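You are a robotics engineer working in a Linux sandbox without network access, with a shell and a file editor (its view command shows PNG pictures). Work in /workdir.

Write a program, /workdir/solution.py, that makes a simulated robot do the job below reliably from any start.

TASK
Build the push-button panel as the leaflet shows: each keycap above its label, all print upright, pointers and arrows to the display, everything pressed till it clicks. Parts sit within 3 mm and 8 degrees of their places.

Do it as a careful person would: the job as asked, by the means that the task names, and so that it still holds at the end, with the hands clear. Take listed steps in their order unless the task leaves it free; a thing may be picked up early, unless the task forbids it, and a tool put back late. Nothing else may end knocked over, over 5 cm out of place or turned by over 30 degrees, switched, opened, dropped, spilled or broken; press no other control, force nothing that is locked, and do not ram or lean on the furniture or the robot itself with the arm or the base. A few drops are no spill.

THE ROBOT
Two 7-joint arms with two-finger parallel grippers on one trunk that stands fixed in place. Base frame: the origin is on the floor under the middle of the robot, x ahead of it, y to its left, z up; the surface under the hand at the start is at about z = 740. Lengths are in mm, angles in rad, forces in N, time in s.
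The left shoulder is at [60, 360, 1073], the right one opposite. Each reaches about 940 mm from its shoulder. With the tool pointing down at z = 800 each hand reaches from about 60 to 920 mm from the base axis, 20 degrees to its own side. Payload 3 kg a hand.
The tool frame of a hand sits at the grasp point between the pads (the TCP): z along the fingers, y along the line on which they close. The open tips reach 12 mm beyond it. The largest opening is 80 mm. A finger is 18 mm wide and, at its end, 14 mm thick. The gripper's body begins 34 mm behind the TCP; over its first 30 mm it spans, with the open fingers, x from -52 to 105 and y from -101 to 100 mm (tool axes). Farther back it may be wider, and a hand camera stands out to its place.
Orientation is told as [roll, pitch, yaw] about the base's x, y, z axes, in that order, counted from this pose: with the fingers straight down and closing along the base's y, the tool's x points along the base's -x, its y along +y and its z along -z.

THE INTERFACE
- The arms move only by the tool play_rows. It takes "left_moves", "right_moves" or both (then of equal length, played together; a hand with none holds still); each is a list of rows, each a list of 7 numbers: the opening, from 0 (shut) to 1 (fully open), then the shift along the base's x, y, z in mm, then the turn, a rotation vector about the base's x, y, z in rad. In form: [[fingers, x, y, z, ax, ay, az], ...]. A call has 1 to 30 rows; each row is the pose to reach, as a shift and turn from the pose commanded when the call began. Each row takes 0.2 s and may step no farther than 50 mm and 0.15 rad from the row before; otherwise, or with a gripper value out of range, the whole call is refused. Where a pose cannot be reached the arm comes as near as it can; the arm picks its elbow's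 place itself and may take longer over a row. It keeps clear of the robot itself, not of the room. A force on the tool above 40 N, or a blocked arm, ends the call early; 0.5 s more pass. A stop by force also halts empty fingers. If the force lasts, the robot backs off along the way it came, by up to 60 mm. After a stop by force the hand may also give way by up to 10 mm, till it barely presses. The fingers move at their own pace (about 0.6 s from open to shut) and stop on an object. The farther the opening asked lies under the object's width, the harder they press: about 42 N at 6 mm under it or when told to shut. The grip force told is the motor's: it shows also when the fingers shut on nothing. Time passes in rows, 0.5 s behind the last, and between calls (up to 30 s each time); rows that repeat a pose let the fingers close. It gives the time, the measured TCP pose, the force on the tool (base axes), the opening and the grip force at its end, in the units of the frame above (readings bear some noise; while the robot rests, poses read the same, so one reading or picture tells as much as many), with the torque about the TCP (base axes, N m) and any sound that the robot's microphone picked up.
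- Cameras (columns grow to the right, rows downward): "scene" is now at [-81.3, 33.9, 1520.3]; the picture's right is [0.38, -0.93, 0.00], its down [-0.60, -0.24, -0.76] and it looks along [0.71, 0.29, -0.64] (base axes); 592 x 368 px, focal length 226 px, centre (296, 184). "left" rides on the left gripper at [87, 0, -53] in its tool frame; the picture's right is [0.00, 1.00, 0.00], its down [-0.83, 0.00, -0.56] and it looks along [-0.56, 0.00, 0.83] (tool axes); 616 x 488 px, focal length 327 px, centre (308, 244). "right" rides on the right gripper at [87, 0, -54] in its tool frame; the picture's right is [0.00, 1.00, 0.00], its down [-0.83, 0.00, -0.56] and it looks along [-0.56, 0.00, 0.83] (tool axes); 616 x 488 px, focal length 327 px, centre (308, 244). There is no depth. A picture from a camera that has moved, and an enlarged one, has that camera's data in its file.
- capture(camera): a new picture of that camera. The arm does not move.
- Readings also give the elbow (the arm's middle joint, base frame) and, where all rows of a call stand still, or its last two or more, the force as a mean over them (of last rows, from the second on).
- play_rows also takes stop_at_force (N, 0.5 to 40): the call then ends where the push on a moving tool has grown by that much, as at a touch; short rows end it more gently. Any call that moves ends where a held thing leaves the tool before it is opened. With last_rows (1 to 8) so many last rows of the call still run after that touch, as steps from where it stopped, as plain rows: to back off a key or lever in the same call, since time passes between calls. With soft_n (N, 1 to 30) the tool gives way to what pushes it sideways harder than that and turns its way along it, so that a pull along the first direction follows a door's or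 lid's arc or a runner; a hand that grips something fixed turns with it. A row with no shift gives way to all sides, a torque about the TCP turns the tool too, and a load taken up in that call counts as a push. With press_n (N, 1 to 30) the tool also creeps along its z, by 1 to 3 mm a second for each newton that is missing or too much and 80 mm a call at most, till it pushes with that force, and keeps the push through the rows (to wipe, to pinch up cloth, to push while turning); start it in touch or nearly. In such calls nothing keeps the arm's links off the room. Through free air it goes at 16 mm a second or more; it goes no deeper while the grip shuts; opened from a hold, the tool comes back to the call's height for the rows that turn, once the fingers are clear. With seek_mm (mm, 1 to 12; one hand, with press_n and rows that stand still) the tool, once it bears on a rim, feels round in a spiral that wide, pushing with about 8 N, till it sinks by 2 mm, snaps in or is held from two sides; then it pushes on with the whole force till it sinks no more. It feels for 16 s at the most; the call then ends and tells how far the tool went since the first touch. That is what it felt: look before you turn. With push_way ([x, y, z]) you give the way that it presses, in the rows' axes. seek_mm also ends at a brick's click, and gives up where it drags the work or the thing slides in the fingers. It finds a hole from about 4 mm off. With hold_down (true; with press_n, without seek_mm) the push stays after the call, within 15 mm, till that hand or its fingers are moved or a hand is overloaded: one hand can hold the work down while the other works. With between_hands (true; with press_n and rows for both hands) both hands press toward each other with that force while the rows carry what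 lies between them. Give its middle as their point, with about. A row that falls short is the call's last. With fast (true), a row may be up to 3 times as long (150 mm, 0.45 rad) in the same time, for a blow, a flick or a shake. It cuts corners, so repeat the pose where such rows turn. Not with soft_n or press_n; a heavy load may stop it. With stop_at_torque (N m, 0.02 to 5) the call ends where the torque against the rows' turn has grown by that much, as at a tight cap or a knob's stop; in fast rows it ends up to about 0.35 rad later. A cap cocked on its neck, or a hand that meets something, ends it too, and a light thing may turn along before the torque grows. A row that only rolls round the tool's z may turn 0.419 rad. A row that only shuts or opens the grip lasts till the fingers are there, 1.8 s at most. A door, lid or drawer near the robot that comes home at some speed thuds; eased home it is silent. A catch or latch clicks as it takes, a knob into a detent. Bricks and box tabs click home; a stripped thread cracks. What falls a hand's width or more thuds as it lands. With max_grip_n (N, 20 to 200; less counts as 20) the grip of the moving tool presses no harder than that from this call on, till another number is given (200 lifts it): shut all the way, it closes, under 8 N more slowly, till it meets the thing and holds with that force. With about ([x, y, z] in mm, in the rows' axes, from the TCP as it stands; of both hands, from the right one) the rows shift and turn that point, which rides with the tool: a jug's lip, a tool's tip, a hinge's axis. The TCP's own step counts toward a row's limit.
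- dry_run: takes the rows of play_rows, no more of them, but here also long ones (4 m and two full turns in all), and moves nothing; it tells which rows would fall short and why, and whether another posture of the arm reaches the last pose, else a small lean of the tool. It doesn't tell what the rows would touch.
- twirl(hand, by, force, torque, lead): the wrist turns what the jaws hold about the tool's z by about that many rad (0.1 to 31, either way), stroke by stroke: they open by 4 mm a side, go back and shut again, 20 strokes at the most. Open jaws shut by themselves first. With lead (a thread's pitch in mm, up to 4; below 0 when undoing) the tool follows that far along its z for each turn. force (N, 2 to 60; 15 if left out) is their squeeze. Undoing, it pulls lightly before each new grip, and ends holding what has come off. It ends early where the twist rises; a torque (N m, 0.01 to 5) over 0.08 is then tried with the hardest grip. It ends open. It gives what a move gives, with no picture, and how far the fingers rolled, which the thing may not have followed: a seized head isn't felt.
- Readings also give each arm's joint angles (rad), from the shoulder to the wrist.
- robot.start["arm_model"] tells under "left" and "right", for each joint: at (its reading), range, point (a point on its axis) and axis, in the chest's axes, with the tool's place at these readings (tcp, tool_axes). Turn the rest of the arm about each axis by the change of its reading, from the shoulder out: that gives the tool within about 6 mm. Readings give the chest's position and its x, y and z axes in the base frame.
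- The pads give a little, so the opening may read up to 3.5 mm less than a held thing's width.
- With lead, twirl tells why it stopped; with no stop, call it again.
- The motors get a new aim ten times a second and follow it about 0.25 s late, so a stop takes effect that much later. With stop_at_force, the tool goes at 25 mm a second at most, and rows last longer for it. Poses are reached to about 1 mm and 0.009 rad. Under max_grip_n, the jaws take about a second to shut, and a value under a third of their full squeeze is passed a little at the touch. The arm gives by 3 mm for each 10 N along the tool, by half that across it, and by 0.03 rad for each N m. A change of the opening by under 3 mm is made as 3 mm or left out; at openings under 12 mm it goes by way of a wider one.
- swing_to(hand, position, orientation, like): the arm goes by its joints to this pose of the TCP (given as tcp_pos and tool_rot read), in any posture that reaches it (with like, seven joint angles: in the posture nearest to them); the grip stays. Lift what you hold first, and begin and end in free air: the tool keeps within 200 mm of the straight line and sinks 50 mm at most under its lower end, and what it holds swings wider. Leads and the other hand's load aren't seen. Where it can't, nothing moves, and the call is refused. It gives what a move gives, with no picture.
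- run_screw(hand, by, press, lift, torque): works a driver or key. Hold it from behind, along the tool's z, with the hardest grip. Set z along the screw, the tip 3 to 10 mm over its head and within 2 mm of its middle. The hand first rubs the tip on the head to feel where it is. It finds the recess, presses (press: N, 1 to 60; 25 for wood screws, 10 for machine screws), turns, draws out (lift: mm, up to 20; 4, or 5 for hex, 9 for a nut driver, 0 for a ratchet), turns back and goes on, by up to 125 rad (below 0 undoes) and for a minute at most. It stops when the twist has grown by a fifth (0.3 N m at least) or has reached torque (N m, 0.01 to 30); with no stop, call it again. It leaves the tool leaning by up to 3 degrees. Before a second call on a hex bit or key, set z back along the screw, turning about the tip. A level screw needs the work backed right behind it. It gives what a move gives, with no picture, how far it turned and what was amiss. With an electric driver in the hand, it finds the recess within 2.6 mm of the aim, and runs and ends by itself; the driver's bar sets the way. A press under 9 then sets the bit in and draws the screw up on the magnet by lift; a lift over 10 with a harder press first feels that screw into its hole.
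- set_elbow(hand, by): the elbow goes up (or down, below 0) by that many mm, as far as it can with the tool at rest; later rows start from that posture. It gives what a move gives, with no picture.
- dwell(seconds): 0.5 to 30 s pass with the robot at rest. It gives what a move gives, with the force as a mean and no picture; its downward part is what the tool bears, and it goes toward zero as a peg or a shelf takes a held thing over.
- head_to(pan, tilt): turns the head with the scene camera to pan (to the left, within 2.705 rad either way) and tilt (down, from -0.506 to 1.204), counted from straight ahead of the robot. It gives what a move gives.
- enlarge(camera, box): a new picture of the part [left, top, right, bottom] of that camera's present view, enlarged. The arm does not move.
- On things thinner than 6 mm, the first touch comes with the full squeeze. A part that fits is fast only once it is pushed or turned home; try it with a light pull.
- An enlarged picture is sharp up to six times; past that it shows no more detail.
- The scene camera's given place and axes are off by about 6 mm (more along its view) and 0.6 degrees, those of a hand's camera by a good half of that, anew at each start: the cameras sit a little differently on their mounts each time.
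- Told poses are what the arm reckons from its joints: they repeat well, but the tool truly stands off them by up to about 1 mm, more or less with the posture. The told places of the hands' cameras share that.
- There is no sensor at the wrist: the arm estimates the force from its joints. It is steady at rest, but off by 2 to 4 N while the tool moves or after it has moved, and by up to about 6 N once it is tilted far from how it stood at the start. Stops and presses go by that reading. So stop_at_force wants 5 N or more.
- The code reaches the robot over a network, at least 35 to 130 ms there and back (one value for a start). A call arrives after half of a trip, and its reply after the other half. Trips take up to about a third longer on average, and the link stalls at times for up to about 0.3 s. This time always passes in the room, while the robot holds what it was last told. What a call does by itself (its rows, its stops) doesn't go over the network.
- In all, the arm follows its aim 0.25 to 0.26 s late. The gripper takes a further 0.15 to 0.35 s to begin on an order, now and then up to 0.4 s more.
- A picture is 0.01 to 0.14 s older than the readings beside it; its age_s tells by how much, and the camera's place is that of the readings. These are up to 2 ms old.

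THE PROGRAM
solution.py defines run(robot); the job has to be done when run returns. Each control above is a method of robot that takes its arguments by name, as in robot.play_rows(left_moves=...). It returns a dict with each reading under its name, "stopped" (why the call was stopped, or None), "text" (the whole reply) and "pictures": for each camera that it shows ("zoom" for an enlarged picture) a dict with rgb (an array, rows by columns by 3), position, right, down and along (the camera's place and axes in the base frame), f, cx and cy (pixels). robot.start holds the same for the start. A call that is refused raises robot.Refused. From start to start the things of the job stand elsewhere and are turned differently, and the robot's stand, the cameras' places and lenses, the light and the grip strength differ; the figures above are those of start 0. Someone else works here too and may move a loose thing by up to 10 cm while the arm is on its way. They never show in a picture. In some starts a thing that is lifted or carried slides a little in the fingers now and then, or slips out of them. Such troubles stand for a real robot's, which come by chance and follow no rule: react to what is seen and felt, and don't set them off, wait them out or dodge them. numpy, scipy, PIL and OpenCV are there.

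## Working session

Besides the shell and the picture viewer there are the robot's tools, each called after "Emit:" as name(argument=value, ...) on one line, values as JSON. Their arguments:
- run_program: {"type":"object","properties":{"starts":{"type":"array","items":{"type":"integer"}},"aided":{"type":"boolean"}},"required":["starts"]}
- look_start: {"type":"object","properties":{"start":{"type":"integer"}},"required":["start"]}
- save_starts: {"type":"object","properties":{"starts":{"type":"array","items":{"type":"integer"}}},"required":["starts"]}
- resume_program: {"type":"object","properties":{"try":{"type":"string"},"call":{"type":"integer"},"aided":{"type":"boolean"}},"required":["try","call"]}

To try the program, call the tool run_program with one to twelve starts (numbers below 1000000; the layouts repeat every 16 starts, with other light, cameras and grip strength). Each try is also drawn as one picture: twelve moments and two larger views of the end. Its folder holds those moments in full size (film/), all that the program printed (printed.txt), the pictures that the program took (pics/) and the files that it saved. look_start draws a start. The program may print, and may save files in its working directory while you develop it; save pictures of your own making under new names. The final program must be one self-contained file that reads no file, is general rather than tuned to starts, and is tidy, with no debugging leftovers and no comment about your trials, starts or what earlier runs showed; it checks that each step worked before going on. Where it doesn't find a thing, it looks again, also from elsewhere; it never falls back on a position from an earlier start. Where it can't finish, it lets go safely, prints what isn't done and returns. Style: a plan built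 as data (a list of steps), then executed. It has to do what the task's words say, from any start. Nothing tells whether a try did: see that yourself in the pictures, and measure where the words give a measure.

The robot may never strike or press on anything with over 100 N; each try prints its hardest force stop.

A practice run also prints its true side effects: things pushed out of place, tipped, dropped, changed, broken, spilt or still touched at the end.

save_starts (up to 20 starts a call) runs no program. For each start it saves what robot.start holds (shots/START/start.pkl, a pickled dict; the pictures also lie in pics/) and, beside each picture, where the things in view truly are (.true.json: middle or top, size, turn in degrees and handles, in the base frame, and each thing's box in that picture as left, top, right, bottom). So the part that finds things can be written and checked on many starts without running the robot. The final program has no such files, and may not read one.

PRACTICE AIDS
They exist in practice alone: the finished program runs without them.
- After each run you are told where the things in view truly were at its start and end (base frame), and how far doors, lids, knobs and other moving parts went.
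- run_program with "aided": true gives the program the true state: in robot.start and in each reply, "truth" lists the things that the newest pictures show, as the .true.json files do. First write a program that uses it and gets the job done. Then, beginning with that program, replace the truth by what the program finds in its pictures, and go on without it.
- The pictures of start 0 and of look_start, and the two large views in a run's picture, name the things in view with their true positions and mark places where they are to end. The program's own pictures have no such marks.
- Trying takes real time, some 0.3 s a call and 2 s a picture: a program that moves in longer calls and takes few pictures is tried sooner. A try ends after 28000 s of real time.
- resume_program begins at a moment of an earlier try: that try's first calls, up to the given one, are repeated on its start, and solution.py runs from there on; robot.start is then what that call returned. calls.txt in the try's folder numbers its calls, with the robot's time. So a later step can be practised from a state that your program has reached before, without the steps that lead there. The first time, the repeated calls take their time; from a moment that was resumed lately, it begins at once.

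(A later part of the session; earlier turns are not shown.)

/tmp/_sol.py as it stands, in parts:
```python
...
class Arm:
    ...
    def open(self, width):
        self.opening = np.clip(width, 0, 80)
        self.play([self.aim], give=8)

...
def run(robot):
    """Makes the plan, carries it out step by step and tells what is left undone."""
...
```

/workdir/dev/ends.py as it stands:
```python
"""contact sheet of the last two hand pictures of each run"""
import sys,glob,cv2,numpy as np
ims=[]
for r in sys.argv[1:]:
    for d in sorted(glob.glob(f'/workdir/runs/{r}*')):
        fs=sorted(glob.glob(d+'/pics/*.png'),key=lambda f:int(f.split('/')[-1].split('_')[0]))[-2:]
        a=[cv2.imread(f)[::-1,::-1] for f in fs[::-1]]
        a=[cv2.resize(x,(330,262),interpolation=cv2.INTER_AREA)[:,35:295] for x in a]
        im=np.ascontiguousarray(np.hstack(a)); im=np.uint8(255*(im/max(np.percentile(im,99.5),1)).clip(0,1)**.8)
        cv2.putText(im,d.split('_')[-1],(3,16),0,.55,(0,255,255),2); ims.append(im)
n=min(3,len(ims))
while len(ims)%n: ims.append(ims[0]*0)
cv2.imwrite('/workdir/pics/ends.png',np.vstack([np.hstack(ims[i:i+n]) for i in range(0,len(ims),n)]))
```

Emit:
run_program(starts=[20001,30003,40005,50012,60014,70007,80009,90011,100013,200000,300006,400015])

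```text
start 20001: the program ran to its end; ended at 789 s after 667 calls; force stops 0; side effects: none; picture: runs/039_start20001/film.png
truly, at the start (base frame, mm): time dial ring middle [816.0, 348.0, 744.0], turned 43.0 degrees; power dial ring middle [717.0, 282.0, 744.0], turned -147.0 degrees; button spring middle [809.0, 252.0, 746.0], turned 64.0 degrees; seven keycap middle [584.0, -198.0, 746.0], turned 158.0 degrees; start keycap middle [766.0, -187.0, 746.0], turned -136.0 degrees; two keycap middle [686.0, -170.0, 746.0], turned 175.0 degrees; four keycap middle [535.0, 93.0, 746.0], turned 67.0 degrees; nine keycap middle [559.0, -5.0, 746.0], turned 16.0 degrees; zero keycap middle [833.0, 119.0, 746.0], turned -158.0 degrees; stop keycap middle [433.0, -34.0, 746.0], turned -167.0 degrees; one keycap middle [469.0, -265.0, 746.0], turned 148.0 degrees; six keycap middle [813.0, -144.0, 746.0], turned 90.0 degrees; three keycap middle [559.0, -123.0, 746.0], turned -155.0 degrees; eight keycap middle [875.0, -282.0, 746.0], turned 135.0 degrees; five keycap middle [578.0, -69.0, 746.0], turned -165.0 degrees; pointer knob middle [474.0, 66.0, 749.0], turned -19.0 degrees
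truly, at the end (base frame, mm): time dial ring middle [717.0, 145.0, 764.0], turned -90.0 degrees; power dial ring middle [717.0, 86.0, 764.0], turned -90.0 degrees; seven keycap middle [701.0, 30.0, 769.0], turned -90.0 degrees; start keycap middle [666.0, -42.0, 769.0], turned -90.0 degrees; two keycap middle [771.0, -6.0, 769.0], turned -90.0 degrees; four keycap middle [736.0, 30.0, 769.0], turned -90.0 degrees; nine keycap middle [701.0, -42.0, 769.0], turned -89.0 degrees; zero keycap middle [666.0, -6.0, 769.0], turned -91.0 degrees; stop keycap middle [666.0, 30.0, 769.0], turned -90.0 degrees; one keycap middle [771.0, 30.0, 769.0], turned -89.0 degrees; six keycap middle [736.0, -42.0, 769.0], turned -90.0 degrees; three keycap middle [771.0, -42.0, 769.0], turned -90.0 degrees; eight keycap middle [701.0, -6.0, 769.0], turned -90.0 degrees; five keycap middle [736.0, -6.0, 769.0], turned -90.0 degrees; pointer knob middle [716.0, 86.0, 778.0], turned -90.0 degrees; pointer knob middle [717.0, 146.0, 778.0], turned -90.0 degrees
The panel is built.

start 30003: the program ran to its end; ended at 693 s after 663 calls; force stops 0; side effects: none; picture: runs/039_start30003/film.png
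truly, at the start (base frame, mm): time dial ring middle [524.0, -168.0, 744.0], turned 128.0 degrees; power dial ring middle [816.0, 348.0, 744.0], turned -100.0 degrees; button spring middle [639.0, 371.0, 746.0], turned -110.0 degrees; seven keycap middle [554.0, -88.0, 746.0], turned 7.0 degrees; start keycap middle [730.0, -388.0, 746.0], turned 21.0 degrees; two keycap middle [776.0, -237.0, 746.0], turned 74.0 degrees; four keycap middle [586.0, 33.0, 746.0], turned -22.0 degrees; nine keycap middle [891.0, -313.0, 746.0], turned 152.0 degrees; zero keycap middle [671.0, -234.0, 746.0], turned -158.0 degrees; stop keycap middle [562.0, -319.0, 746.0], turned 81.0 degrees; one keycap middle [595.0, -28.0, 746.0], turned -47.0 degrees; six keycap middle [616.0, -244.0, 746.0], turned -50.0 degrees; three keycap middle [736.0, -318.0, 746.0], turned 171.0 degrees; eight keycap middle [691.0, -310.0, 746.0], turned -32.0 degrees; five keycap middle [501.0, -311.0, 746.0], turned -79.0 degrees; pointer knob middle [576.0, 307.0, 749.0], turned -144.0 degrees
truly, at the end (base frame, mm): time dial ring middle [717.0, 46.0, 764.0], turned -90.0 degrees; power dial ring middle [717.0, -14.0, 764.0], turned -90.0 degrees; seven keycap middle [701.0, -70.0, 769.0], turned -90.0 degrees; two keycap middle [771.0, -106.0, 769.0], turned -90.0 degrees; four keycap middle [736.0, -70.0, 769.0], turned -90.0 degrees; nine keycap middle [701.0, -142.0, 769.0], turned -90.0 degrees; zero keycap middle [666.0, -106.0, 769.0], turned -90.0 degrees; stop keycap middle [666.0, -70.0, 769.0], turned -90.0 degrees; one keycap middle [771.0, -70.0, 769.0], turned -89.0 degrees; six keycap middle [736.0, -142.0, 769.0], turned -90.0 degrees; three keycap middle [771.0, -142.0, 769.0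], turned -90.0 degrees; pointer knob middle [716.0, -14.0, 778.0], turned -90.0 degrees; pointer knob middle [716.0, 46.0, 778.0], turned -90.0 degrees; clock display middle [767.0, 16.0, 766.0], turned -90.0 degrees; display bezel middle [767.0, 16.0, 767.0], turned 90.0 degrees; door button middle [658.0, 16.0, 769.0], turned -90.0 degrees
The panel is built.

start 40005: the program ran to its end; ended at 816 s after 706 calls; force stops 0; side effects: none; picture: runs/039_start40005/film.png
truly, at the start (base frame, mm): time dial ring middle [757.0, 338.0, 744.0], turned 117.0 degrees; power dial ring middle [557.0, 502.0, 744.0], turned 114.0 degrees; button spring middle [884.0, 339.0, 746.0], turned -53.0 degrees; seven keycap middle [624.0, -123.0, 746.0], turned -27.0 degrees; start keycap middle [625.0, -210.0, 746.0], turned -4.0 degrees; two keycap middle [680.0, -82.0, 746.0], turned 12.0 degrees; four keycap middle [570.0, -292.0, 746.0], turned -75.0 degrees; nine keycap middle [498.0, -121.0, 746.0], turned 50.0 degrees; zero keycap middle [462.0, 44.0, 746.0], turned 171.0 degrees; one keycap middle [458.0, -174.0, 746.0], turned 58.0 degrees; six keycap middle [721.0, -274.0, 746.0], turned -140.0 degrees; three keycap middle [792.0, -160.0, 746.0], turned 173.0 degrees; eight keycap middle [423.0, -106.0, 746.0], turned 82.0 degrees; pointer knob middle [468.0, 251.0, 749.0], turned -19.0 degrees; pointer knob middle [599.0, 296.0, 749.0], turned -120.0 degrees; clock display middle [448.0, 130.0, 745.0], turned 58.0 degrees
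truly, at the end (base frame, mm): time dial ring middle [667.0, 196.0, 764.0], turned -90.0 degrees; power dial ring middle [667.0, 136.0, 764.0], turned -90.0 degrees; seven keycap middle [651.0, 80.0, 769.0], turned -90.0 degrees; two keycap middle [721.0, 44.0, 769.0], turned -90.0 degrees; four keycap middle [686.0, 80.0, 769.0], turned -90.0 degrees; nine keycap middle [651.0, 8.0, 769.0], turned -91.0 degrees; zero keycap middle [616.0, 44.0, 769.0], turned -90.0 degrees; stop keycap middle [616.0, 80.0, 769.0], turned -90.0 degrees; one keycap middle [721.0, 80.0, 769.0], turned -90.0 degrees; six keycap middle [686.0, 8.0, 769.0], turned -90.0 degrees; three keycap middle [721.0, 8.0, 769.0], turned -91.0 degrees; eight keycap middle [651.0, 44.0, 769.0], turned -90.0 degrees; five keycap middle [686.0, 44.0, 769.0], turned -90.0 degrees; pointer knob middle [666.0, 136.0, 778.0], turned -90.0 degrees; pointer knob middle [666.0, 196.0, 778.0], turned -91.0 degrees; clock display middle [717.0, 166.0, 766.0], turned -90.0 degrees
The panel is built.

start 50012: the program ran to its end; ended at 736 s after 632 calls; force stops 0; side effects: none; picture: runs/039_start50012/film.png
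truly, at the start (base frame, mm): time dial ring middle [436.0, -10.0, 744.0], turned -111.0 degrees; power dial ring middle [678.0, 317.0, 744.0], turned -130.0 degrees; button spring middle [523.0, 210.0, 746.0], turned 17.0 degrees; seven keycap middle [478.0, -155.0, 746.0], turned -1.0 degrees; start keycap middle [519.0, -252.0, 746.0], turned -125.0 degrees; two keycap middle [624.0, -301.0, 746.0], turned 121.0 degrees; four keycap middle [784.0, -164.0, 746.0], turned 164.0 degrees; nine keycap middle [533.0, -365.0, 746.0], turned -3.0 degrees; zero keycap middle [642.0, -206.0, 746.0], turned 165.0 degrees; stop keycap middle [532.0, -49.0, 746.0], turned 148.0 degrees; one keycap middle [773.0, -369.0, 746.0], turned -53.0 degrees; six keycap middle [859.0, -277.0, 746.0], turned -10.0 degrees; three keycap middle [643.0, -378.0, 746.0], turned -93.0 degrees; eight keycap middle [590.0, -242.0, 746.0], turned 53.0 degrees; five keycap middle [684.0, -387.0, 746.0], turned 165.0 degrees; pointer knob middle [430.0, 281.0, 749.0], turned -75.0 degrees
truly, at the end (base frame, mm): time dial ring middle [667.0, 96.0, 764.0], turned -90.0 degrees; power dial ring middle [667.0, 36.0, 764.0], turned -90.0 degrees; seven keycap middle [651.0, -20.0, 769.0], turned -90.0 degrees; start keycap middle [616.0, -92.0, 769.0], turned -90.0 degrees; two keycap middle [721.0, -56.0, 769.0], turned -90.0 degrees; four keycap middle [686.0, -20.0, 769.0], turned -89.0 degrees; nine keycap middle [651.0, -92.0, 769.0], turned -90.0 degrees; zero keycap middle [616.0, -56.0, 769.0], turned -90.0 degrees; stop keycap middle [616.0, -20.0, 769.0], turned -91.0 degrees; one keycap middle [721.0, -20.0, 769.0], turned -90.0 degrees; six keycap middle [686.0, -92.0, 769.0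], turned -90.0 degrees; three keycap middle [721.0, -92.0, 769.0], turned -90.0 degrees; eight keycap middle [651.0, -56.0, 769.0], turned -90.0 degrees; five keycap middle [686.0, -56.0, 769.0], turned -90.0 degrees; pointer knob middle [666.0, 36.0, 778.0], turned -90.0 degrees; pointer knob middle [666.0, 96.0, 778.0], turned -90.0 degrees
The panel is built.

start 60014: the program ran to its end; ended at 697 s after 657 calls; force stops 0; side effects: none; picture: runs/039_start60014/film.png
truly, at the start (base frame, mm): time dial ring middle [506.0, 148.0, 744.0], turned -96.0 degrees; power dial ring middle [680.0, 295.0, 744.0], turned 115.0 degrees; seven keycap middle [720.0, -88.0, 746.0], turned -59.0 degrees; start keycap middle [594.0, -89.0, 746.0], turned -149.0 degrees; two keycap middle [484.0, -137.0, 746.0], turned 105.0 degrees; four keycap middle [767.0, -280.0, 746.0], turned -12.0 degrees; nine keycap middle [584.0, -132.0, 746.0], turned -160.0 degrees; zero keycap middle [704.0, -228.0, 746.0], turned -40.0 degrees; stop keycap middle [643.0, -158.0, 746.0], turned 174.0 degrees; one keycap middle [533.0, 30.0, 746.0], turned -150.0 degrees; six keycap middle [826.0, -185.0, 746.0], turned -23.0 degrees; three keycap middle [586.0, -175.0, 746.0], turned -24.0 degrees; eight keycap middle [604.0, -229.0, 746.0], turned 143.0 degrees; five keycap middle [695.0, -145.0, 746.0], turned -111.0 degrees; pointer knob middle [451.0, 217.0, 749.0], turned -141.0 degrees; pointer knob middle [809.0, 385.0, 749.0], turned -152.0 degrees
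truly, at the end (base frame, mm): time dial ring middle [667.0, 196.0, 764.0], turned -90.0 degrees; power dial ring middle [667.0, 136.0, 764.0], turned -90.0 degrees; seven keycap middle [651.0, 80.0, 769.0], turned -90.0 degrees; start keycap middle [616.0, 8.0, 769.0], turned -90.0 degrees; two keycap middle [721.0, 44.0, 769.0], turned -90.0 degrees; four keycap middle [686.0, 80.0, 769.0], turned -90.0 degrees; nine keycap middle [651.0, 8.0, 769.0], turned -89.0 degrees; zero keycap middle [616.0, 44.0, 769.0], turned -90.0 degrees; stop keycap middle [616.0, 80.0, 769.0], turned -90.0 degrees; one keycap middle [721.0, 80.0, 769.0], turned -91.0 degrees; six keycap middle [686.0, 8.0, 769.0], turned -90.0 degrees; three keycap middle [721.0, 8.0, 769.0], turned -90.0 degrees; eight keycap middle [651.0, 44.0, 769.0], turned -90.0 degrees; five keycap middle [686.0, 44.0, 769.0], turned -90.0 degrees; pointer knob middle [666.0, 136.0, 778.0], turned -90.0 degrees; pointer knob middle [666.0, 196.0, 778.0], turned -90.0 degrees
The panel is built.

start 70007: the program ran to its end; ended at 713 s after 649 calls; force stops 0; side effects: none; picture: runs/039_start70007/film.png
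truly, at the start (base frame, mm): time dial ring middle [476.0, 93.0, 744.0], turned -24.0 degrees; power dial ring middle [670.0, 266.0, 744.0], turned 110.0 degrees; seven keycap middle [455.0, -252.0, 746.0], turned 169.0 degrees; start keycap middle [530.0, -73.0, 746.0], turned 113.0 degrees; two keycap middle [608.0, -243.0, 746.0], turned -144.0 degrees; four keycap middle [672.0, -210.0, 746.0], turned 128.0 degrees; nine keycap middle [837.0, -369.0, 746.0], turned 177.0 degrees; zero keycap middle [438.0, -165.0, 746.0], turned 8.0 degrees; stop keycap middle [778.0, -333.0, 746.0], turned 130.0 degrees; one keycap middle [626.0, -169.0, 746.0], turned -149.0 degrees; six keycap middle [699.0, -357.0, 746.0], turned 154.0 degrees; three keycap middle [681.0, -288.0, 746.0], turned -73.0 degrees; eight keycap middle [556.0, -380.0, 746.0], turned -6.0 degrees; five keycap middle [754.0, -290.0, 746.0], turned -164.0 degrees; pointer knob middle [741.0, 193.0, 749.0], turned -116.0 degrees; pointer knob middle [555.0, 270.0, 749.0], turned 7.0 degrees
truly, at the end (base frame, mm): time dial ring middle [667.0, 96.0, 764.0], turned -90.0 degrees; power dial ring middle [666.0, 36.0, 764.0], turned -90.0 degrees; seven keycap middle [651.0, -20.0, 769.0], turned -91.0 degrees; start keycap middle [616.0, -92.0, 769.0], turned -90.0 degrees; two keycap middle [721.0, -56.0, 769.0], turned -90.0 degrees; four keycap middle [686.0, -20.0, 769.0], turned -90.0 degrees; nine keycap middle [651.0, -92.0, 769.0], turned -90.0 degrees; zero keycap middle [616.0, -56.0, 769.0], turned -90.0 degrees; stop keycap middle [616.0, -20.0, 769.0], turned -90.0 degrees; one keycap middle [721.0, -20.0, 769.0], turned -90.0 degrees; six keycap middle [686.0, -92.0, 769.0],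 turned -90.0 degrees; three keycap middle [721.0, -92.0, 769.0], turned -90.0 degrees; eight keycap middle [651.0, -56.0, 769.0], turned -90.0 degrees; five keycap middle [686.0, -56.0, 769.0], turned -90.0 degrees; pointer knob middle [666.0, 96.0, 778.0], turned -90.0 degrees; pointer knob middle [666.0, 36.0, 778.0], turned -90.0 degrees
The panel is built.

start 80009: the program ran to its end; ended at 758 s after 682 calls; force stops 1, the hardest at 40 N; side effects: none; picture: runs/039_start80009/film.png
truly, at the start (base frame, mm): time dial ring middle [564.0, 125.0, 744.0], turned 75.0 degrees; power dial ring middle [890.0, 193.0, 744.0], turned 82.0 degrees; button spring middle [741.0, 230.0, 746.0], turned -144.0 degrees; seven keycap middle [588.0, -226.0, 746.0], turned 178.0 degrees; start keycap middle [771.0, -413.0, 746.0], turned -12.0 degrees; two keycap middle [474.0, -249.0, 746.0], turned 18.0 degrees; four keycap middle [657.0, -466.0, 746.0], turned 100.0 degrees; nine keycap middle [841.0, -83.0, 746.0], turned 21.0 degrees; zero keycap middle [489.0, -122.0, 746.0], turned -150.0 degrees; stop keycap middle [675.0, -358.0, 746.0], turned -98.0 degrees; one keycap middle [578.0, -133.0, 746.0], turned -123.0 degrees; six keycap middle [443.0, -191.0, 746.0], turned 104.0 degrees; three keycap middle [543.0, -379.0, 746.0], turned -122.0 degrees; eight keycap middle [545.0, -218.0, 746.0], turned -161.0 degrees; five keycap middle [847.0, -410.0, 746.0], turned 180.0 degrees; pointer knob middle [571.0, 18.0, 749.0], turned -111.0 degrees
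truly, at the end (base frame, mm): time dial ring middle [717.0, -4.0, 764.0], turned -90.0 degrees; power dial ring middle [717.0, -64.0, 764.0], turned -89.0 degrees; button spring middle [659.0, -34.0, 766.0], turned -159.0 degrees; seven keycap middle [702.0, -120.0, 769.0], turned -90.0 degrees; start keycap middle [667.0, -192.0, 769.0], turned -90.0 degrees; two keycap middle [772.0, -156.0, 769.0], turned -89.0 degrees; four keycap middle [737.0, -120.0, 769.0], turned -90.0 degrees; nine keycap middle [702.0, -192.0, 769.0], turned -90.0 degrees; zero keycap middle [667.0, -156.0, 769.0], turned -89.0 degrees; stop keycap middle [667.0, -120.0, 769.0], turned -90.0 degrees; one keycap middle [772.0, -120.0, 769.0], turned -90.0 degrees; eight keycap middle [702.0, -156.0, 769.0], turned -90.0 degrees; five keycap middle [737.0, -156.0, 769.0], turned -90.0 degrees; pointer knob middle [716.0, -64.0, 778.0], turned -90.0 degrees; pointer knob middle [716.0, -4.0, 778.0], turned -91.0 degrees; clock display middle [767.0, -34.0, 766.0], turned -90.0 degrees
The panel is built.

start 90011: the program ran to its end; ended at 764 s after 681 calls; force stops 0; side effects: none; picture: runs/039_start90011/film.png
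truly, at the start (base frame, mm): time dial ring middle [586.0, 169.0, 744.0], turned -81.0 degrees; power dial ring middle [451.0, 247.0, 744.0], turned -139.0 degrees; button spring middle [564.0, 222.0, 746.0], turned 91.0 degrees; seven keycap middle [424.0, -118.0, 746.0], turned 177.0 degrees; start keycap middle [787.0, -265.0, 746.0], turned -130.0 degrees; two keycap middle [879.0, -299.0, 746.0], turned -44.0 degrees; four keycap middle [741.0, -401.0, 746.0], turned -76.0 degrees; nine keycap middle [553.0, -237.0, 746.0], turned 59.0 degrees; zero keycap middle [798.0, -464.0, 746.0], turned -36.0 degrees; stop keycap middle [442.0, -316.0, 746.0], turned 131.0 degrees; one keycap middle [589.0, -375.0, 746.0], turned -158.0 degrees; six keycap middle [541.0, -426.0, 746.0], turned 88.0 degrees; three keycap middle [666.0, -404.0, 746.0], turned 47.0 degrees; eight keycap middle [741.0, -270.0, 746.0], turned -21.0 degrees; five keycap middle [782.0, -172.0, 746.0], turned -26.0 degrees; pointer knob middle [508.0, 74.0, 749.0], turned 98.0 degrees
truly, at the end (base frame, mm): time dial ring middle [666.0, 46.0, 764.0], turned -90.0 degrees; power dial ring middle [667.0, -14.0, 764.0], turned -90.0 degrees; seven keycap middle [651.0, -70.0, 769.0], turned -90.0 degrees; start keycap middle [616.0, -142.0, 769.0], turned -90.0 degrees; two keycap middle [721.0, -106.0, 769.0], turned -90.0 degrees; four keycap middle [686.0, -70.0, 769.0], turned -90.0 degrees; nine keycap middle [651.0, -142.0, 769.0], turned -90.0 degrees; zero keycap middle [616.0, -106.0, 769.0], turned -90.0 degrees; stop keycap middle [616.0, -70.0, 769.0], turned -90.0 degrees; one keycap middle [721.0, -70.0, 769.0], turned -90.0 degrees; six keycap middle [686.0, -142.0,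 769.0], turned -89.0 degrees; three keycap middle [721.0, -142.0, 769.0], turned -90.0 degrees; eight keycap middle [651.0, -106.0, 769.0], turned -90.0 degrees; five keycap middle [686.0, -106.0, 769.0], turned -90.0 degrees; pointer knob middle [666.0, 46.0, 778.0], turned -90.0 degrees; pointer knob middle [666.0, -14.0, 778.0], turned -90.0 degrees
The panel is built.

start 100013: the program ran to its end; ended at 767 s after 651 calls; force stops 0; side effects: none; picture: runs/039_start100013/film.png
truly, at the start (base frame, mm): time dial ring middle [704.0, 299.0, 744.0], turned -91.0 degrees; power dial ring middle [459.0, 21.0, 744.0], turned 38.0 degrees; button spring middle [640.0, 310.0, 746.0], turned -104.0 degrees; seven keycap middle [400.0, -231.0, 746.0], turned -42.0 degrees; start keycap middle [665.0, -382.0, 746.0], turned -106.0 degrees; two keycap middle [580.0, -278.0, 746.0], turned -56.0 degrees; four keycap middle [674.0, -308.0, 746.0], turned 55.0 degrees; nine keycap middle [853.0, -346.0, 746.0], turned -158.0 degrees; zero keycap middle [754.0, -307.0, 746.0], turned -52.0 degrees; stop keycap middle [460.0, -176.0, 746.0], turned 174.0 degrees; one keycap middle [762.0, -358.0, 746.0], turned -162.0 degrees; six keycap middle [504.0, -141.0, 746.0], turned 163.0 degrees; three keycap middle [625.0, -265.0, 746.0], turned 23.0 degrees; eight keycap middle [576.0, -423.0, 746.0], turned 116.0 degrees; five keycap middle [505.0, -381.0, 746.0], turned -99.0 degrees; pointer knob middle [440.0, 303.0, 749.0], turned 160.0 degrees
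truly, at the end (base frame, mm): time dial ring middle [667.0, 46.0, 764.0], turned -90.0 degrees; power dial ring middle [667.0, -14.0, 764.0], turned -90.0 degrees; seven keycap middle [651.0, -70.0, 769.0], turned -90.0 degrees; two keycap middle [722.0, -106.0, 769.0], turned -89.0 degrees; four keycap middle [686.0, -70.0, 769.0], turned -90.0 degrees; nine keycap middle [652.0, -142.0, 769.0], turned -89.0 degrees; zero keycap middle [617.0, -106.0, 769.0], turned -90.0 degrees; stop keycap middle [616.0, -70.0, 769.0], turned -90.0 degrees; one keycap middle [721.0, -70.0, 769.0], turned -90.0 degrees; six keycap middle [687.0, -142.0, 769.0], turned -89.0 degrees; three keycap middle [722.0, -142.0, 769.0], turned -90.0 degrees; eight keycap middle [652.0, -106.0, 769.0], turned -90.0 degrees; five keycap middle [687.0, -106.0, 769.0], turned -90.0 degrees; pointer knob middle [666.0, -14.0, 778.0], turned -90.0 degrees; pointer knob middle [666.0, 46.0, 778.0], turned -90.0 degrees; clock display middle [717.0, 16.0, 766.0], turned -90.0 degrees
The panel is built.

start 200000: the program ran to its end; ended at 734 s after 648 calls; force stops 0; side effects: none; picture: runs/039_start200000/film.png
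truly, at the start (base frame, mm): time dial ring middle [509.0, 228.0, 744.0], turned -154.0 degrees; power dial ring middle [404.0, 365.0, 744.0], turned -127.0 degrees; button spring middle [795.0, 181.0, 746.0], turned -156.0 degrees; seven keycap middle [675.0, -131.0, 746.0], turned 104.0 degrees; start keycap middle [709.0, -204.0, 746.0], turned -88.0 degrees; two keycap middle [548.0, -185.0, 746.0], turned 66.0 degrees; four keycap middle [772.0, -140.0, 746.0], turned 125.0 degrees; nine keycap middle [581.0, -252.0, 746.0], turned 178.0 degrees; zero keycap middle [469.0, -38.0, 746.0], turned -134.0 degrees; stop keycap middle [788.0, 132.0, 746.0], turned -174.0 degrees; one keycap middle [732.0, -92.0, 746.0], turned 145.0 degrees; six keycap middle [511.0, 7.0, 746.0], turned -81.0 degrees; three keycap middle [456.0, 45.0, 746.0], turned 7.0 degrees; eight keycap middle [553.0, -70.0, 746.0], turned -98.0 degrees; five keycap middle [627.0, -154.0, 746.0], turned 13.0 degrees; pointer knob middle [672.0, 319.0, 749.0], turned -5.0 degrees
truly, at the end (base frame, mm): time dial ring middle [667.0, 196.0, 764.0], turned -90.0 degrees; power dial ring middle [667.0, 137.0, 764.0], turned -90.0 degrees; seven keycap middle [651.0, 80.0, 769.0], turned -90.0 degrees; start keycap middle [616.0, 8.0, 769.0], turned -90.0 degrees; two keycap middle [721.0, 44.0, 769.0], turned -90.0 degrees; four keycap middle [686.0, 80.0, 769.0], turned -90.0 degrees; nine keycap middle [651.0, 8.0, 769.0], turned -90.0 degrees; zero keycap middle [616.0, 44.0, 769.0], turned -91.0 degrees; stop keycap middle [616.0, 80.0, 769.0], turned -90.0 degrees; one keycap middle [721.0, 80.0, 769.0], turned -89.0 degrees; six keycap middle [686.0, 8.0, 769.0], turned -90.0 degrees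; three keycap middle [721.0, 8.0, 769.0], turned -90.0 degrees; eight keycap middle [651.0, 44.0, 769.0], turned -90.0 degrees; five keycap middle [686.0, 44.0, 769.0], turned -90.0 degrees; pointer knob middle [666.0, 136.0, 778.0], turned -90.0 degrees; pointer knob middle [666.0, 196.0, 778.0], turned -90.0 degrees
The panel is built.

start 300006: the program ran to its end; ended at 707 s after 641 calls; force stops 0; side effects: none; picture: runs/039_start300006/film.png
truly, at the start (base frame, mm): time dial ring middle [537.0, 64.0, 744.0], turned 31.0 degrees; power dial ring middle [843.0, 290.0, 744.0], turned -72.0 degrees; button spring middle [814.0, 183.0, 746.0], turned 78.0 degrees; seven keycap middle [498.0, -232.0, 746.0], turned 132.0 degrees; start keycap middle [736.0, -295.0, 746.0], turned -149.0 degrees; two keycap middle [620.0, -336.0, 746.0], turned -8.0 degrees; four keycap middle [546.0, -347.0, 746.0], turned -60.0 degrees; nine keycap middle [498.0, -360.0, 746.0], turned 128.0 degrees; zero keycap middle [438.0, -184.0, 746.0], turned -82.0 degrees; stop keycap middle [787.0, -334.0, 746.0], turned -63.0 degrees; one keycap middle [643.0, -234.0, 746.0], turned 56.0 degrees; six keycap middle [543.0, -73.0, 746.0], turned -165.0 degrees; three keycap middle [817.0, -191.0, 746.0], turned -159.0 degrees; eight keycap middle [797.0, -284.0, 746.0], turned 170.0 degrees; five keycap middle [492.0, -24.0, 746.0], turned -2.0 degrees; pointer knob middle [611.0, 370.0, 749.0], turned 155.0 degrees
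truly, at the end (base frame, mm): time dial ring middle [717.0, 96.0, 764.0], turned -90.0 degrees; power dial ring middle [717.0, 36.0, 764.0], turned -90.0 degrees; seven keycap middle [701.0, -20.0, 769.0], turned -90.0 degrees; two keycap middle [771.0, -56.0, 769.0], turned -90.0 degrees; four keycap middle [736.0, -20.0, 769.0], turned -90.0 degrees; stop keycap middle [666.0, -20.0, 769.0], turned -90.0 degrees; one keycap middle [771.0, -20.0, 769.0], turned -90.0 degrees; six keycap middle [736.0, -92.0, 769.0], turned -90.0 degrees; three keycap middle [771.0, -92.0, 769.0], turned -90.0 degrees; eight keycap middle [701.0, -56.0, 769.0], turned -90.0 degrees; five keycap middle [736.0, -56.0, 769.0], turned -90.0 degrees; pointer knob middle [716.0, 96.0, 778.0], turned -90.0 degrees; pointer knob middle [716.0, 36.0, 778.0], turned -90.0 degrees; clock display middle [767.0, 66.0, 766.0], turned -90.0 degrees; display bezel middle [767.0, 66.0, 767.0], turned -90.0 degrees; door button middle [658.0, 66.0, 769.0], turned -90.0 degrees
The panel is built.

start 400015: the program ran to its end; ended at 771 s after 671 calls; force stops 0; side effects: none; picture: runs/039_start400015/film.png
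truly, at the start (base frame, mm): time dial ring middle [389.0, 270.0, 744.0], turned 50.0 degrees; power dial ring middle [487.0, 246.0, 744.0], turned 95.0 degrees; button spring middle [548.0, 192.0, 746.0], turned 31.0 degrees; seven keycap middle [482.0, 33.0, 746.0], turned -110.0 degrees; start keycap middle [721.0, -191.0, 746.0], turned -30.0 degrees; two keycap middle [674.0, -235.0, 746.0], turned -59.0 degrees; four keycap middle [509.0, 103.0, 746.0], turned 56.0 degrees; nine keycap middle [407.0, -14.0, 746.0], turned -55.0 degrees; zero keycap middle [775.0, -291.0, 746.0], turned -150.0 degrees; stop keycap middle [459.0, 184.0, 746.0], turned -31.0 degrees; one keycap middle [714.0, -85.0, 746.0], turned 95.0 degrees; six keycap middle [618.0, -132.0, 746.0], turned -74.0 degrees; three keycap middle [541.0, -15.0, 746.0], turned -165.0 degrees; eight keycap middle [767.0, -99.0, 746.0], turned 54.0 degrees; five keycap middle [485.0, -131.0, 746.0], turned 63.0 degrees; pointer knob middle [588.0, 348.0, 749.0], turned 81.0 degrees
truly, at the end (base frame, mm): time dial ring middle [666.0, 196.0, 764.0], turned -90.0 degrees; power dial ring middle [666.0, 136.0, 764.0], turned -90.0 degrees; seven keycap middle [651.0, 80.0, 769.0], turned -90.0 degrees; start keycap middle [616.0, 8.0, 769.0], turned -90.0 degrees; two keycap middle [721.0, 44.0, 769.0], turned -90.0 degrees; four keycap middle [686.0, 80.0, 769.0], turned -90.0 degrees; nine keycap middle [651.0, 8.0, 769.0], turned -89.0 degrees; zero keycap middle [616.0, 44.0, 769.0], turned -90.0 degrees; stop keycap middle [616.0, 80.0, 769.0], turned -90.0 degrees; one keycap middle [721.0, 80.0, 769.0], turned -90.0 degrees; six keycap middle [686.0, 8.0, 769.0], turned -90.0 degrees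; three keycap middle [721.0, 8.0, 769.0], turned -90.0 degrees; eight keycap middle [651.0, 44.0, 769.0], turned -89.0 degrees; five keycap middle [686.0, 44.0, 769.0], turned -90.0 degrees; pointer knob middle [666.0, 136.0, 778.0], turned -90.0 degrees; pointer knob middle [666.0, 196.0, 778.0], turned -90.0 degrees
The panel is built.
```

```bash
cd /workdir/dev; python ends.py 039; for d in /workdir/runs/038* /workdir/runs/039*; do echo $(basename $d) captures $(grep -c capture $d/calls.txt) swing $(grep -c swing $d/calls.txt); done
cat > t53.py <<'E'
"""per step: the calls between two panel pictures (p = play_rows, e = enlarge, C = capture)"""
import sys,glob,json
for d in sorted(glob.glob(f'/workdir/runs/{sys.argv[1]}*')):
    L=[l.split() for l in open(d+'/calls.txt')]
    s=''.join({'play_rows':'p','enlarge':'e','capture':'C'}.get(l[3],'?') for l in L)
    idx=[i for i,c in enumerate(s) if c=='C']
    out=[]
    for a,b in zip(idx[26:],idx[27:]):
        seg=s[a+1:b+1]; out.append(f'{b+1}:{seg}')
    print(d.split('_')[-1]); 
    if len(sys.argv)>2: print('\n'.join(out))
    else: print('   ',[ (o.split(':')[1].count('p'),o.count('e')) for o in out])
E
python t53.py 039 | sed 's/, /,/g'
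```

```text
038_start7011 captures 61 swing 0
039_start100013 captures 47 swing 0
039_start200000 captures 47 swing 0
039_start20001 captures 47 swing 0
039_start300006 captures 49 swing 0
039_start30003 captures 48 swing 0
039_start400015 captures 47 swing 0
039_start40005 captures 47 swing 0
039_start50012 captures 47 swing 0
039_start60014 captures 47 swing 0
039_start70007 captures 47 swing 0
039_start80009 captures 48 swing 0
039_start90011 captures 47 swing 0
start100013
    [(27,8),(17,6),(14,6),(16,6),(18,6),(15,6),(15,6),(17,6),(17,6),(17,6),(18,6),(19,6),(13,6),(17,6),(17,6),(17,6),(16,6),(18,6),(17,6),(16,6)]
start200000
    [(17,6),(14,6),(14,6),(14,6),(16,6),(18,6),(14,6),(20,6),(18,6),(16,6),(19,6),(18,6),(18,6),(13,6),(20,6),(16,6),(17,6),(18,6),(16,6),(18,6)]
start20001
    [(17,6),(16,6),(13,6),(16,6),(20,6),(16,6),(14,6),(17,6),(17,6),(18,6),(17,6),(19,6),(18,6),(27,8),(17,6),(15,6),(19,6),(16,6),(28,8),(17,6)]
start300006
    [(7,1),(17,8),(16,6),(16,6),(13,6),(18,6),(17,6),(16,6),(17,6),(16,6),(17,6),(17,6),(16,6),(16,6),(17,6),(4,1),(17,9),(17,6),(16,6),(15,6),(15,6),(13,6)]
start30003
    [(3,1),(15,7),(16,6),(17,6),(15,6),(19,6),(18,6),(13,6),(16,6),(16,6),(19,6),(16,6),(13,6),(17,6),(15,6),(16,6),(17,6),(27,8),(19,6),(16,6),(16,6)]
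start400015
    [(17,6),(16,6),(16,6),(14,6),(17,6),(18,6),(17,6),(17,6),(18,6),(17,6),(18,6),(19,6),(19,6),(18,6),(17,6),(28,8),(15,6),(17,6),(17,6),(17,6)]
start40005
    [(19,6),(27,8),(16,6),(15,6),(17,6),(17,6),(24,8),(15,6),(18,6),(19,6),(16,6),(17,6),(17,6),(18,6),(17,6),(27,8),(17,6),(16,6),(17,6),(17,6)]
start50012
    [(18,6),(16,6),(15,6),(13,6),(15,6),(18,6),(14,6),(17,6),(18,6),(17,6),(17,6),(18,6),(17,6),(14,6),(16,6),(16,6),(18,6),(16,6),(17,6),(17,6)]
start60014
    [(17,6),(15,6),(16,6),(15,6),(16,6),(17,6),(14,6),(15,6),(18,6),(19,6),(14,6),(16,6),(18,6),(26,8),(17,6),(17,6),(18,6),(17,6),(15,6),(17,6)]
start70007
    [(18,6),(16,6),(15,6),(16,6),(16,6),(17,6),(16,6),(17,6),(18,6),(18,6),(16,6),(17,6),(15,6),(16,6),(17,6),(18,6),(17,6),(17,6),(18,6),(15,6)]
start80009
    [(16,6),(19,6),(19,6),(30,8),(20,6),(2,1),(19,9),(15,6),(18,6),(14,6),(18,6),(17,6),(17,6),(16,6),(17,6),(17,6),(15,6),(27,8),(16,6),(17,6),(17,6)]
start90011
    [(17,6),(16,6),(15,6),(15,6),(18,6),(18,6),(15,6),(27,8),(16,6),(25,8),(16,6),(16,6),(28,8),(18,6),(17,6),(19,6),(14,6),(17,6),(14,6),(15,6)]
```

View /workdir/pics/ends.png

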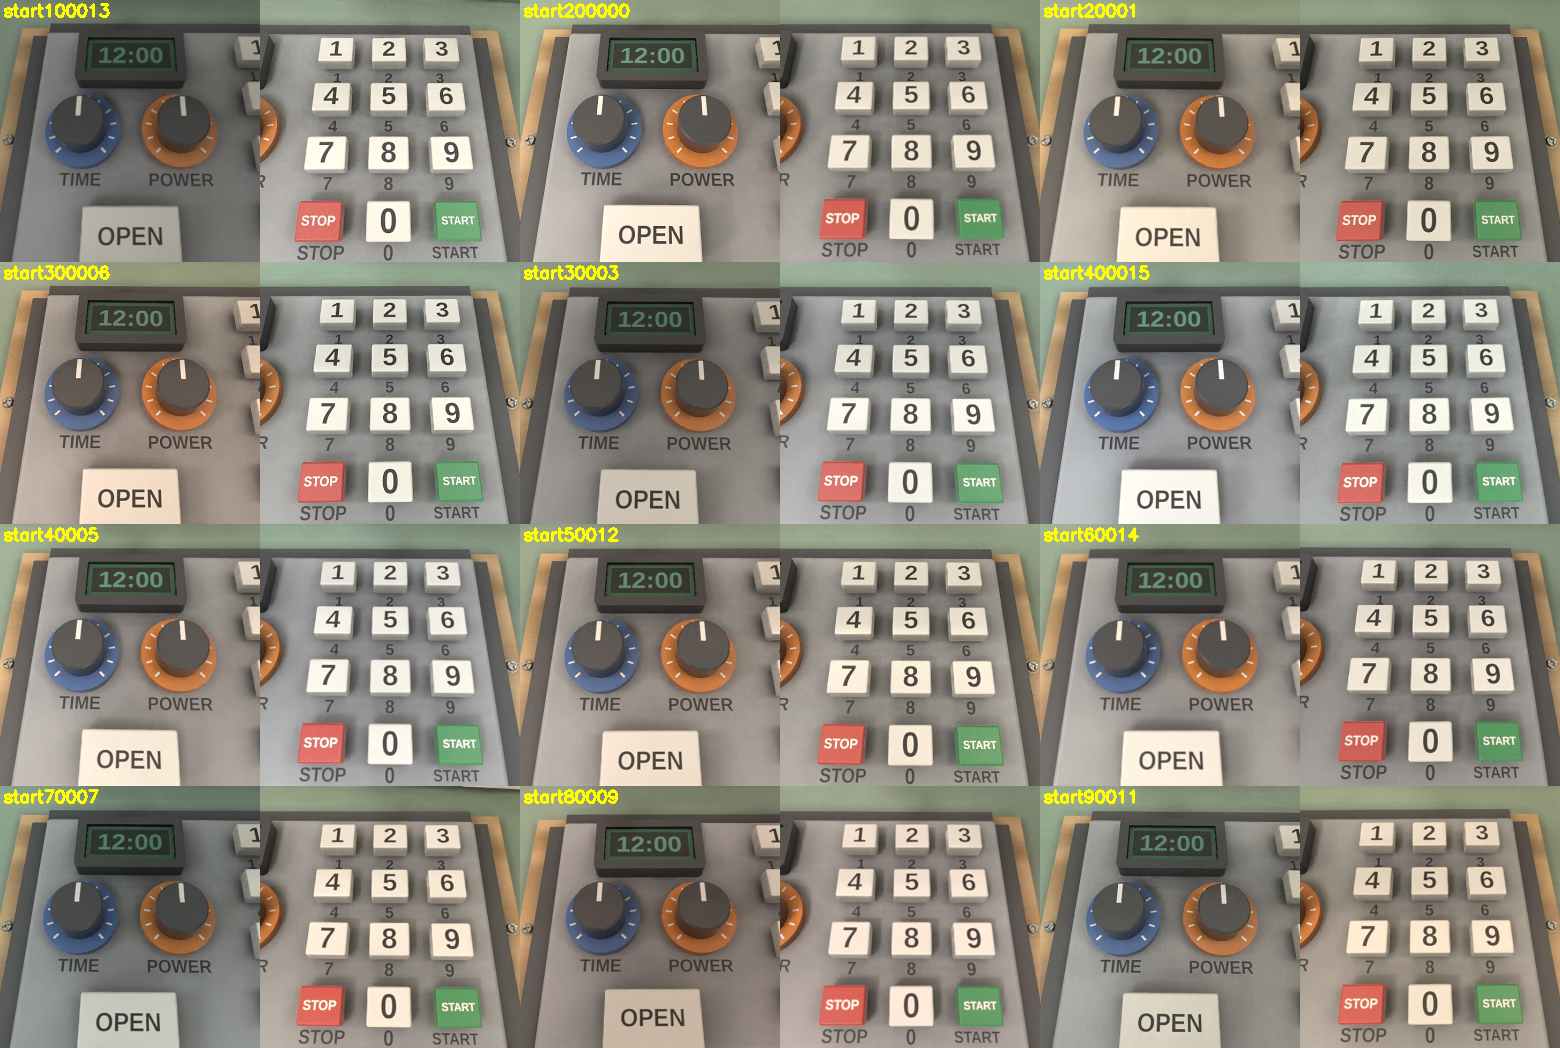

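```bash
cd /workdir/dev; python t53.py 039_start300006 v | sed -n '2,3p;17,18p'; python t53.py 039_start30003 v | sed -n 2,3p; python t53.py 038 v | sed -n '2,40p' | tr '\n' ' '; echo; python - <<'E'
L=[l.split() for l in open('/workdir/runs/039_start80009/calls.txt')]
idx=[i for i,l in enumerate(L) if l[3]=='capture']
for a,b in zip(idx[26:],idx[27:]):
    print(a+2,' '.join('e' if L[i][3]=='enlarge' else 'C' if L[i][3]=='capture' else f'{float(L[i][1])-float(L[i-1][1]):.1f}' for i in range(a+1,b+1)))
E
```

```text
162:ppepppppC
188:eepeppppepeeppppppppppeepC
497:ppeppC
524:eeeppeppppepeepppppppppeepC
178:ppepC
201:epeppppepeeppppppppeepC
169:ppeppppepeeppppppppppeepC 179:peppppeppC 182:epC 184:pC 186:pC 188:pC 190:pC 192:pC 195:ppC 197:pC 199:pC 201:pC 203:pC 223:pepepepppppppppppppC 254:eeeepepepeppppepeepppppppppeepC 278:ppeppppepeepppppppppeepC 299:peppppepeepppppppeepC 325:pepppppepeeppppppppppeeppC 349:peppppepeeppppppppppeepC 385:peppppepeepppppppeepppppppppppppeepC 409:peppppepeeppppppppppeepC 432:ppeppppepeeppppppppeepC 457:pepppppepeeppppppppppeepC 482:peppppepeepppppppppppeepC 506:peppppepeeppppppppppeepC 510:pepC 533:eeepeppppepeeppppppeepC 557:peppppepeeppppppppppeepC 580:peppppepeepppppppppeepC 603:ppeppppepeeppppppppeepC 635:ppeppppepppppeppppepeeppppppeepC 661:pepppppepeeppppppppppeeppC 685:peppppepeeppppppppppeepC 708:peppppepeepppppppppeepC 
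162 2.9 e 0.8 1.6 2.0 2.3 e 0.9 e e 0.8 1.6 0.8 0.7 0.8 0.8 0.8 1.1 1.0 e e 3.0 C
185 3.6 5.4 1.5 e 0.8 1.8 1.7 2.7 e 0.9 e e 0.9 2.4 1.0 0.7 0.8 0.8 0.7 1.0 1.0 e e 4.7 1.4 C
211 4.2 5.4 1.1 e 0.8 1.4 1.9 4.6 1.1 e 0.8 e e 0.8 1.3 2.7 0.8 0.7 0.8 0.8 1.5 1.1 e e 1.4 C
237 4.3 4.6 2.3 e 0.8 1.4 1.9 3.4 e 3.6 0.7 1.2 1.0 5.2 3.4 5.5 1.6 e 0.8 1.4 2.0 4.4 e 0.8 e e 0.8 1.4 3.6 0.8 0.8 0.7 0.8 1.5 1.0 e e 2.0 C
276 3.9 3.1 e 0.8 2.2 1.7 4.6 1.8 e 0.7 e e 0.8 1.5 2.7 0.8 0.7 0.8 0.8 0.8 1.1 1.0 e e 4.6 2.4 C
303 2.6 e 1.8 C
307 e e e 2.9 e 0.8 2.1 1.2 2.3 e 0.8 e e 0.8 1.5 2.9 0.8 0.8 0.7 0.8 0.8 0.7 0.8 1.2 1.0 e e 1.6 C
336 4.1 e 0.9 1.7 1.6 2.5 e 0.8 e e 0.8 1.8 0.7 0.9 0.8 0.7 1.2 1.0 e e 3.0 C
358 4.4 5.0 e 0.8 2.0 1.2 4.0 e 1.0 e e 0.8 2.3 0.7 0.8 0.8 0.8 0.7 0.8 1.5 1.0 e e 3.0 C
383 2.7 e 0.8 1.8 1.2 2.1 e 0.8 e e 0.8 1.6 0.8 0.8 0.7 1.2 1.0 e e 3.0 C
404 4.6 2.0 e 1.0 1.7 1.2 3.8 e 0.9 e e 0.8 1.3 7.0 0.7 0.8 0.8 0.7 0.8 1.5 1.0 e e 3.1 C
429 2.6 e 0.8 1.8 1.1 3.2 e 1.6 e e 0.8 1.2 6.1 0.8 0.7 0.8 0.8 0.7 1.2 1.0 e e 3.0 C
453 2.8 e 0.8 1.8 1.2 4.5 1.4 e 0.8 e e 0.8 1.6 0.7 0.8 0.8 0.8 1.4 1.0 e e 4.6 1.1 C
477 2.8 e 0.8 1.8 1.2 4.2 e 1.5 e e 0.8 1.1 6.8 0.8 0.8 0.8 0.7 1.3 1.0 e e 3.0 C
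500 3.1 e 0.8 1.8 1.2 4.7 1.2 e 0.9 e e 0.8 1.9 0.8 0.8 0.7 0.8 0.8 1.3 0.9 e e 3.0 C
524 3.5 e 0.8 1.8 1.2 3.3 e 0.8 e e 0.8 1.4 6.4 0.8 0.8 0.7 0.8 0.8 1.2 1.1 e e 1.2 C
548 2.3 e 0.9 1.8 1.1 2.8 e 0.8 e e 0.8 1.6 0.7 0.8 0.8 0.7 1.3 1.0 e e 3.0 C
570 5.2 2.8 e 0.9 1.8 1.1 3.2 e 3.1 0.8 1.2 0.9 2.4 e 0.8 1.8 1.2 4.3 e 0.8 e e 0.8 1.5 7.4 0.8 0.7 0.8 0.8 0.7 1.3 1.0 e e 3.0 C
606 2.5 e 0.9 1.7 1.2 2.2 e 0.8 e e 0.8 1.6 0.8 0.8 0.7 0.8 0.8 1.7 0.9 e e 1.7 C
629 2.4 e 0.9 1.8 1.2 2.7 e 0.8 e e 0.8 1.2 7.6 0.7 0.8 0.8 0.7 0.8 1.3 1.0 e e 3.1 C
653 4.7 1.1 e 0.9 1.7 1.2 3.0 e 1.0 e e 0.8 1.8 0.8 0.7 0.8 0.8 0.7 1.1 1.5 e e 3.0 C
```

```bash
cd /workdir/dev; python - <<'E'
import glob,cv2,numpy as np
def pics(run,a,b):
    out=[]
    for f in sorted(glob.glob(f'/workdir/runs/{run}/pics/*.png'),key=lambda f:int(f.split('/')[-1].split('_')[0])):
        n=int(f.split('/')[-1].split('_')[0])
        if a<=n<=b:
            im=np.ascontiguousarray(cv2.resize(cv2.imread(f),(250,198),interpolation=cv2.INTER_AREA)[::-1,::-1]); im=np.uint8(255*(im/255)**.75)
            cv2.putText(im,f'{run[9:]} {n}',(3,14),0,.5,(0,255,255),1); out.append(im)
    return out
rows=[pics('039_start300006',155,167)+pics('039_start300006',492,497),pics('038_start7011',170,182)+pics('038_start7011',204,209),pics('039_start30003',175,181)+pics('039_start80009',303,309)]
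n=6; rows=[(r+[r[0]*0]*n)[:n] for r in rows]
cv2.imwrite('/workdir/pics/a.png',np.vstack([np.hstack(r) for r in rows]))
E
```

```text
(no output)
```

View /workdir/pics/a.png

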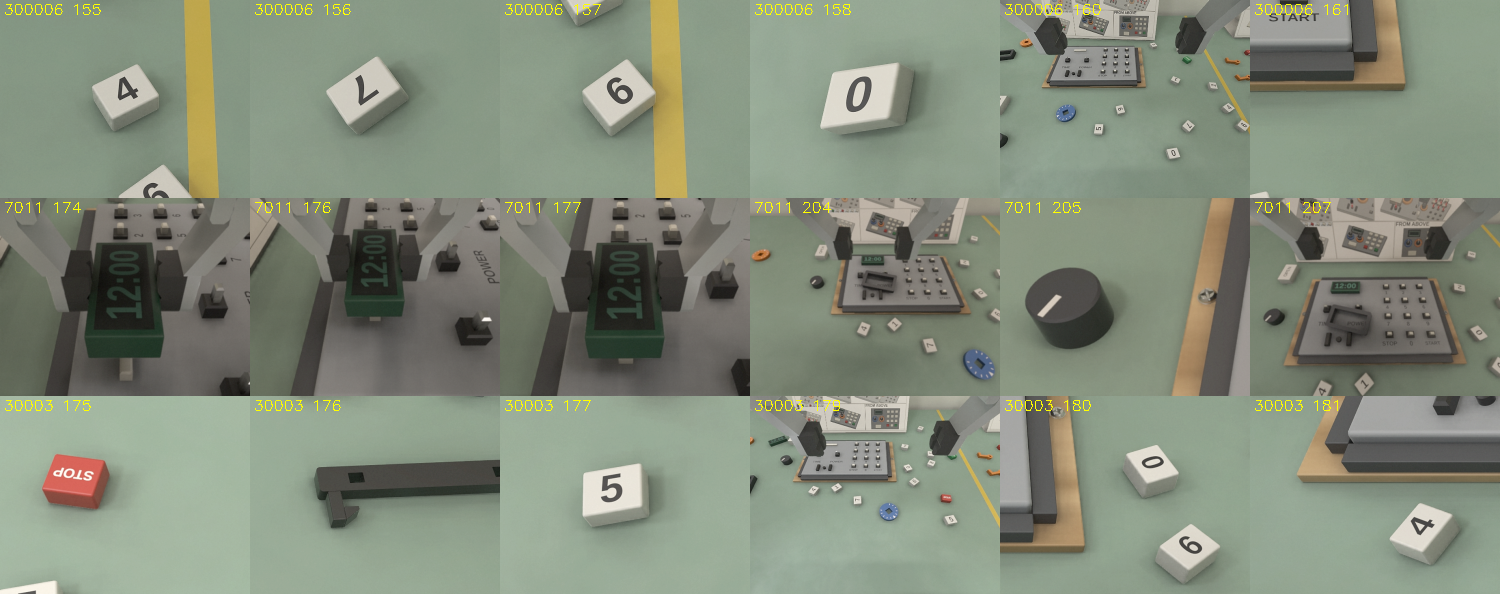

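```bash
cd /workdir/dev; python - <<'E'
import glob,cv2,numpy as np
def pics(run,a,b):
    fs=[f for f in sorted(glob.glob(f'/workdir/runs/{run}/pics/*.png'),key=lambda f:int(f.split('/')[-1].split('_')[0])) if not f.split('/')[-1].startswith('000_')]
    calls=[int(l.split()[0]) for l in open(f'/workdir/runs/{run}/calls.txt') if l.split()[3] in('capture','enlarge')]
    assert len(fs)==len(calls),(len(fs),len(calls))
    out=[]
    for n,f in zip(calls,fs):
        if a<=n<=b:
            im=np.ascontiguousarray(cv2.resize(cv2.imread(f),(250,198),interpolation=cv2.INTER_AREA)[::-1,::-1]); im=np.uint8(255*(im/255)**.75)
            cv2.putText(im,f'{run[9:]} {n}',(3,14),0,.5,(0,255,255),1); out.append(im)
    return out
rows=[pics('039_start300006',154,166),pics('039_start300006',492,503),pics('039_start30003',174,181),pics('039_start80009',303,312)]
n=6; rows=[(r+[r[0]*0]*n)[:n] for r in rows]
cv2.imwrite('/workdir/pics/a.png',np.vstack([np.hstack(r) for r in rows]))
E
```

```text
(no output)
```

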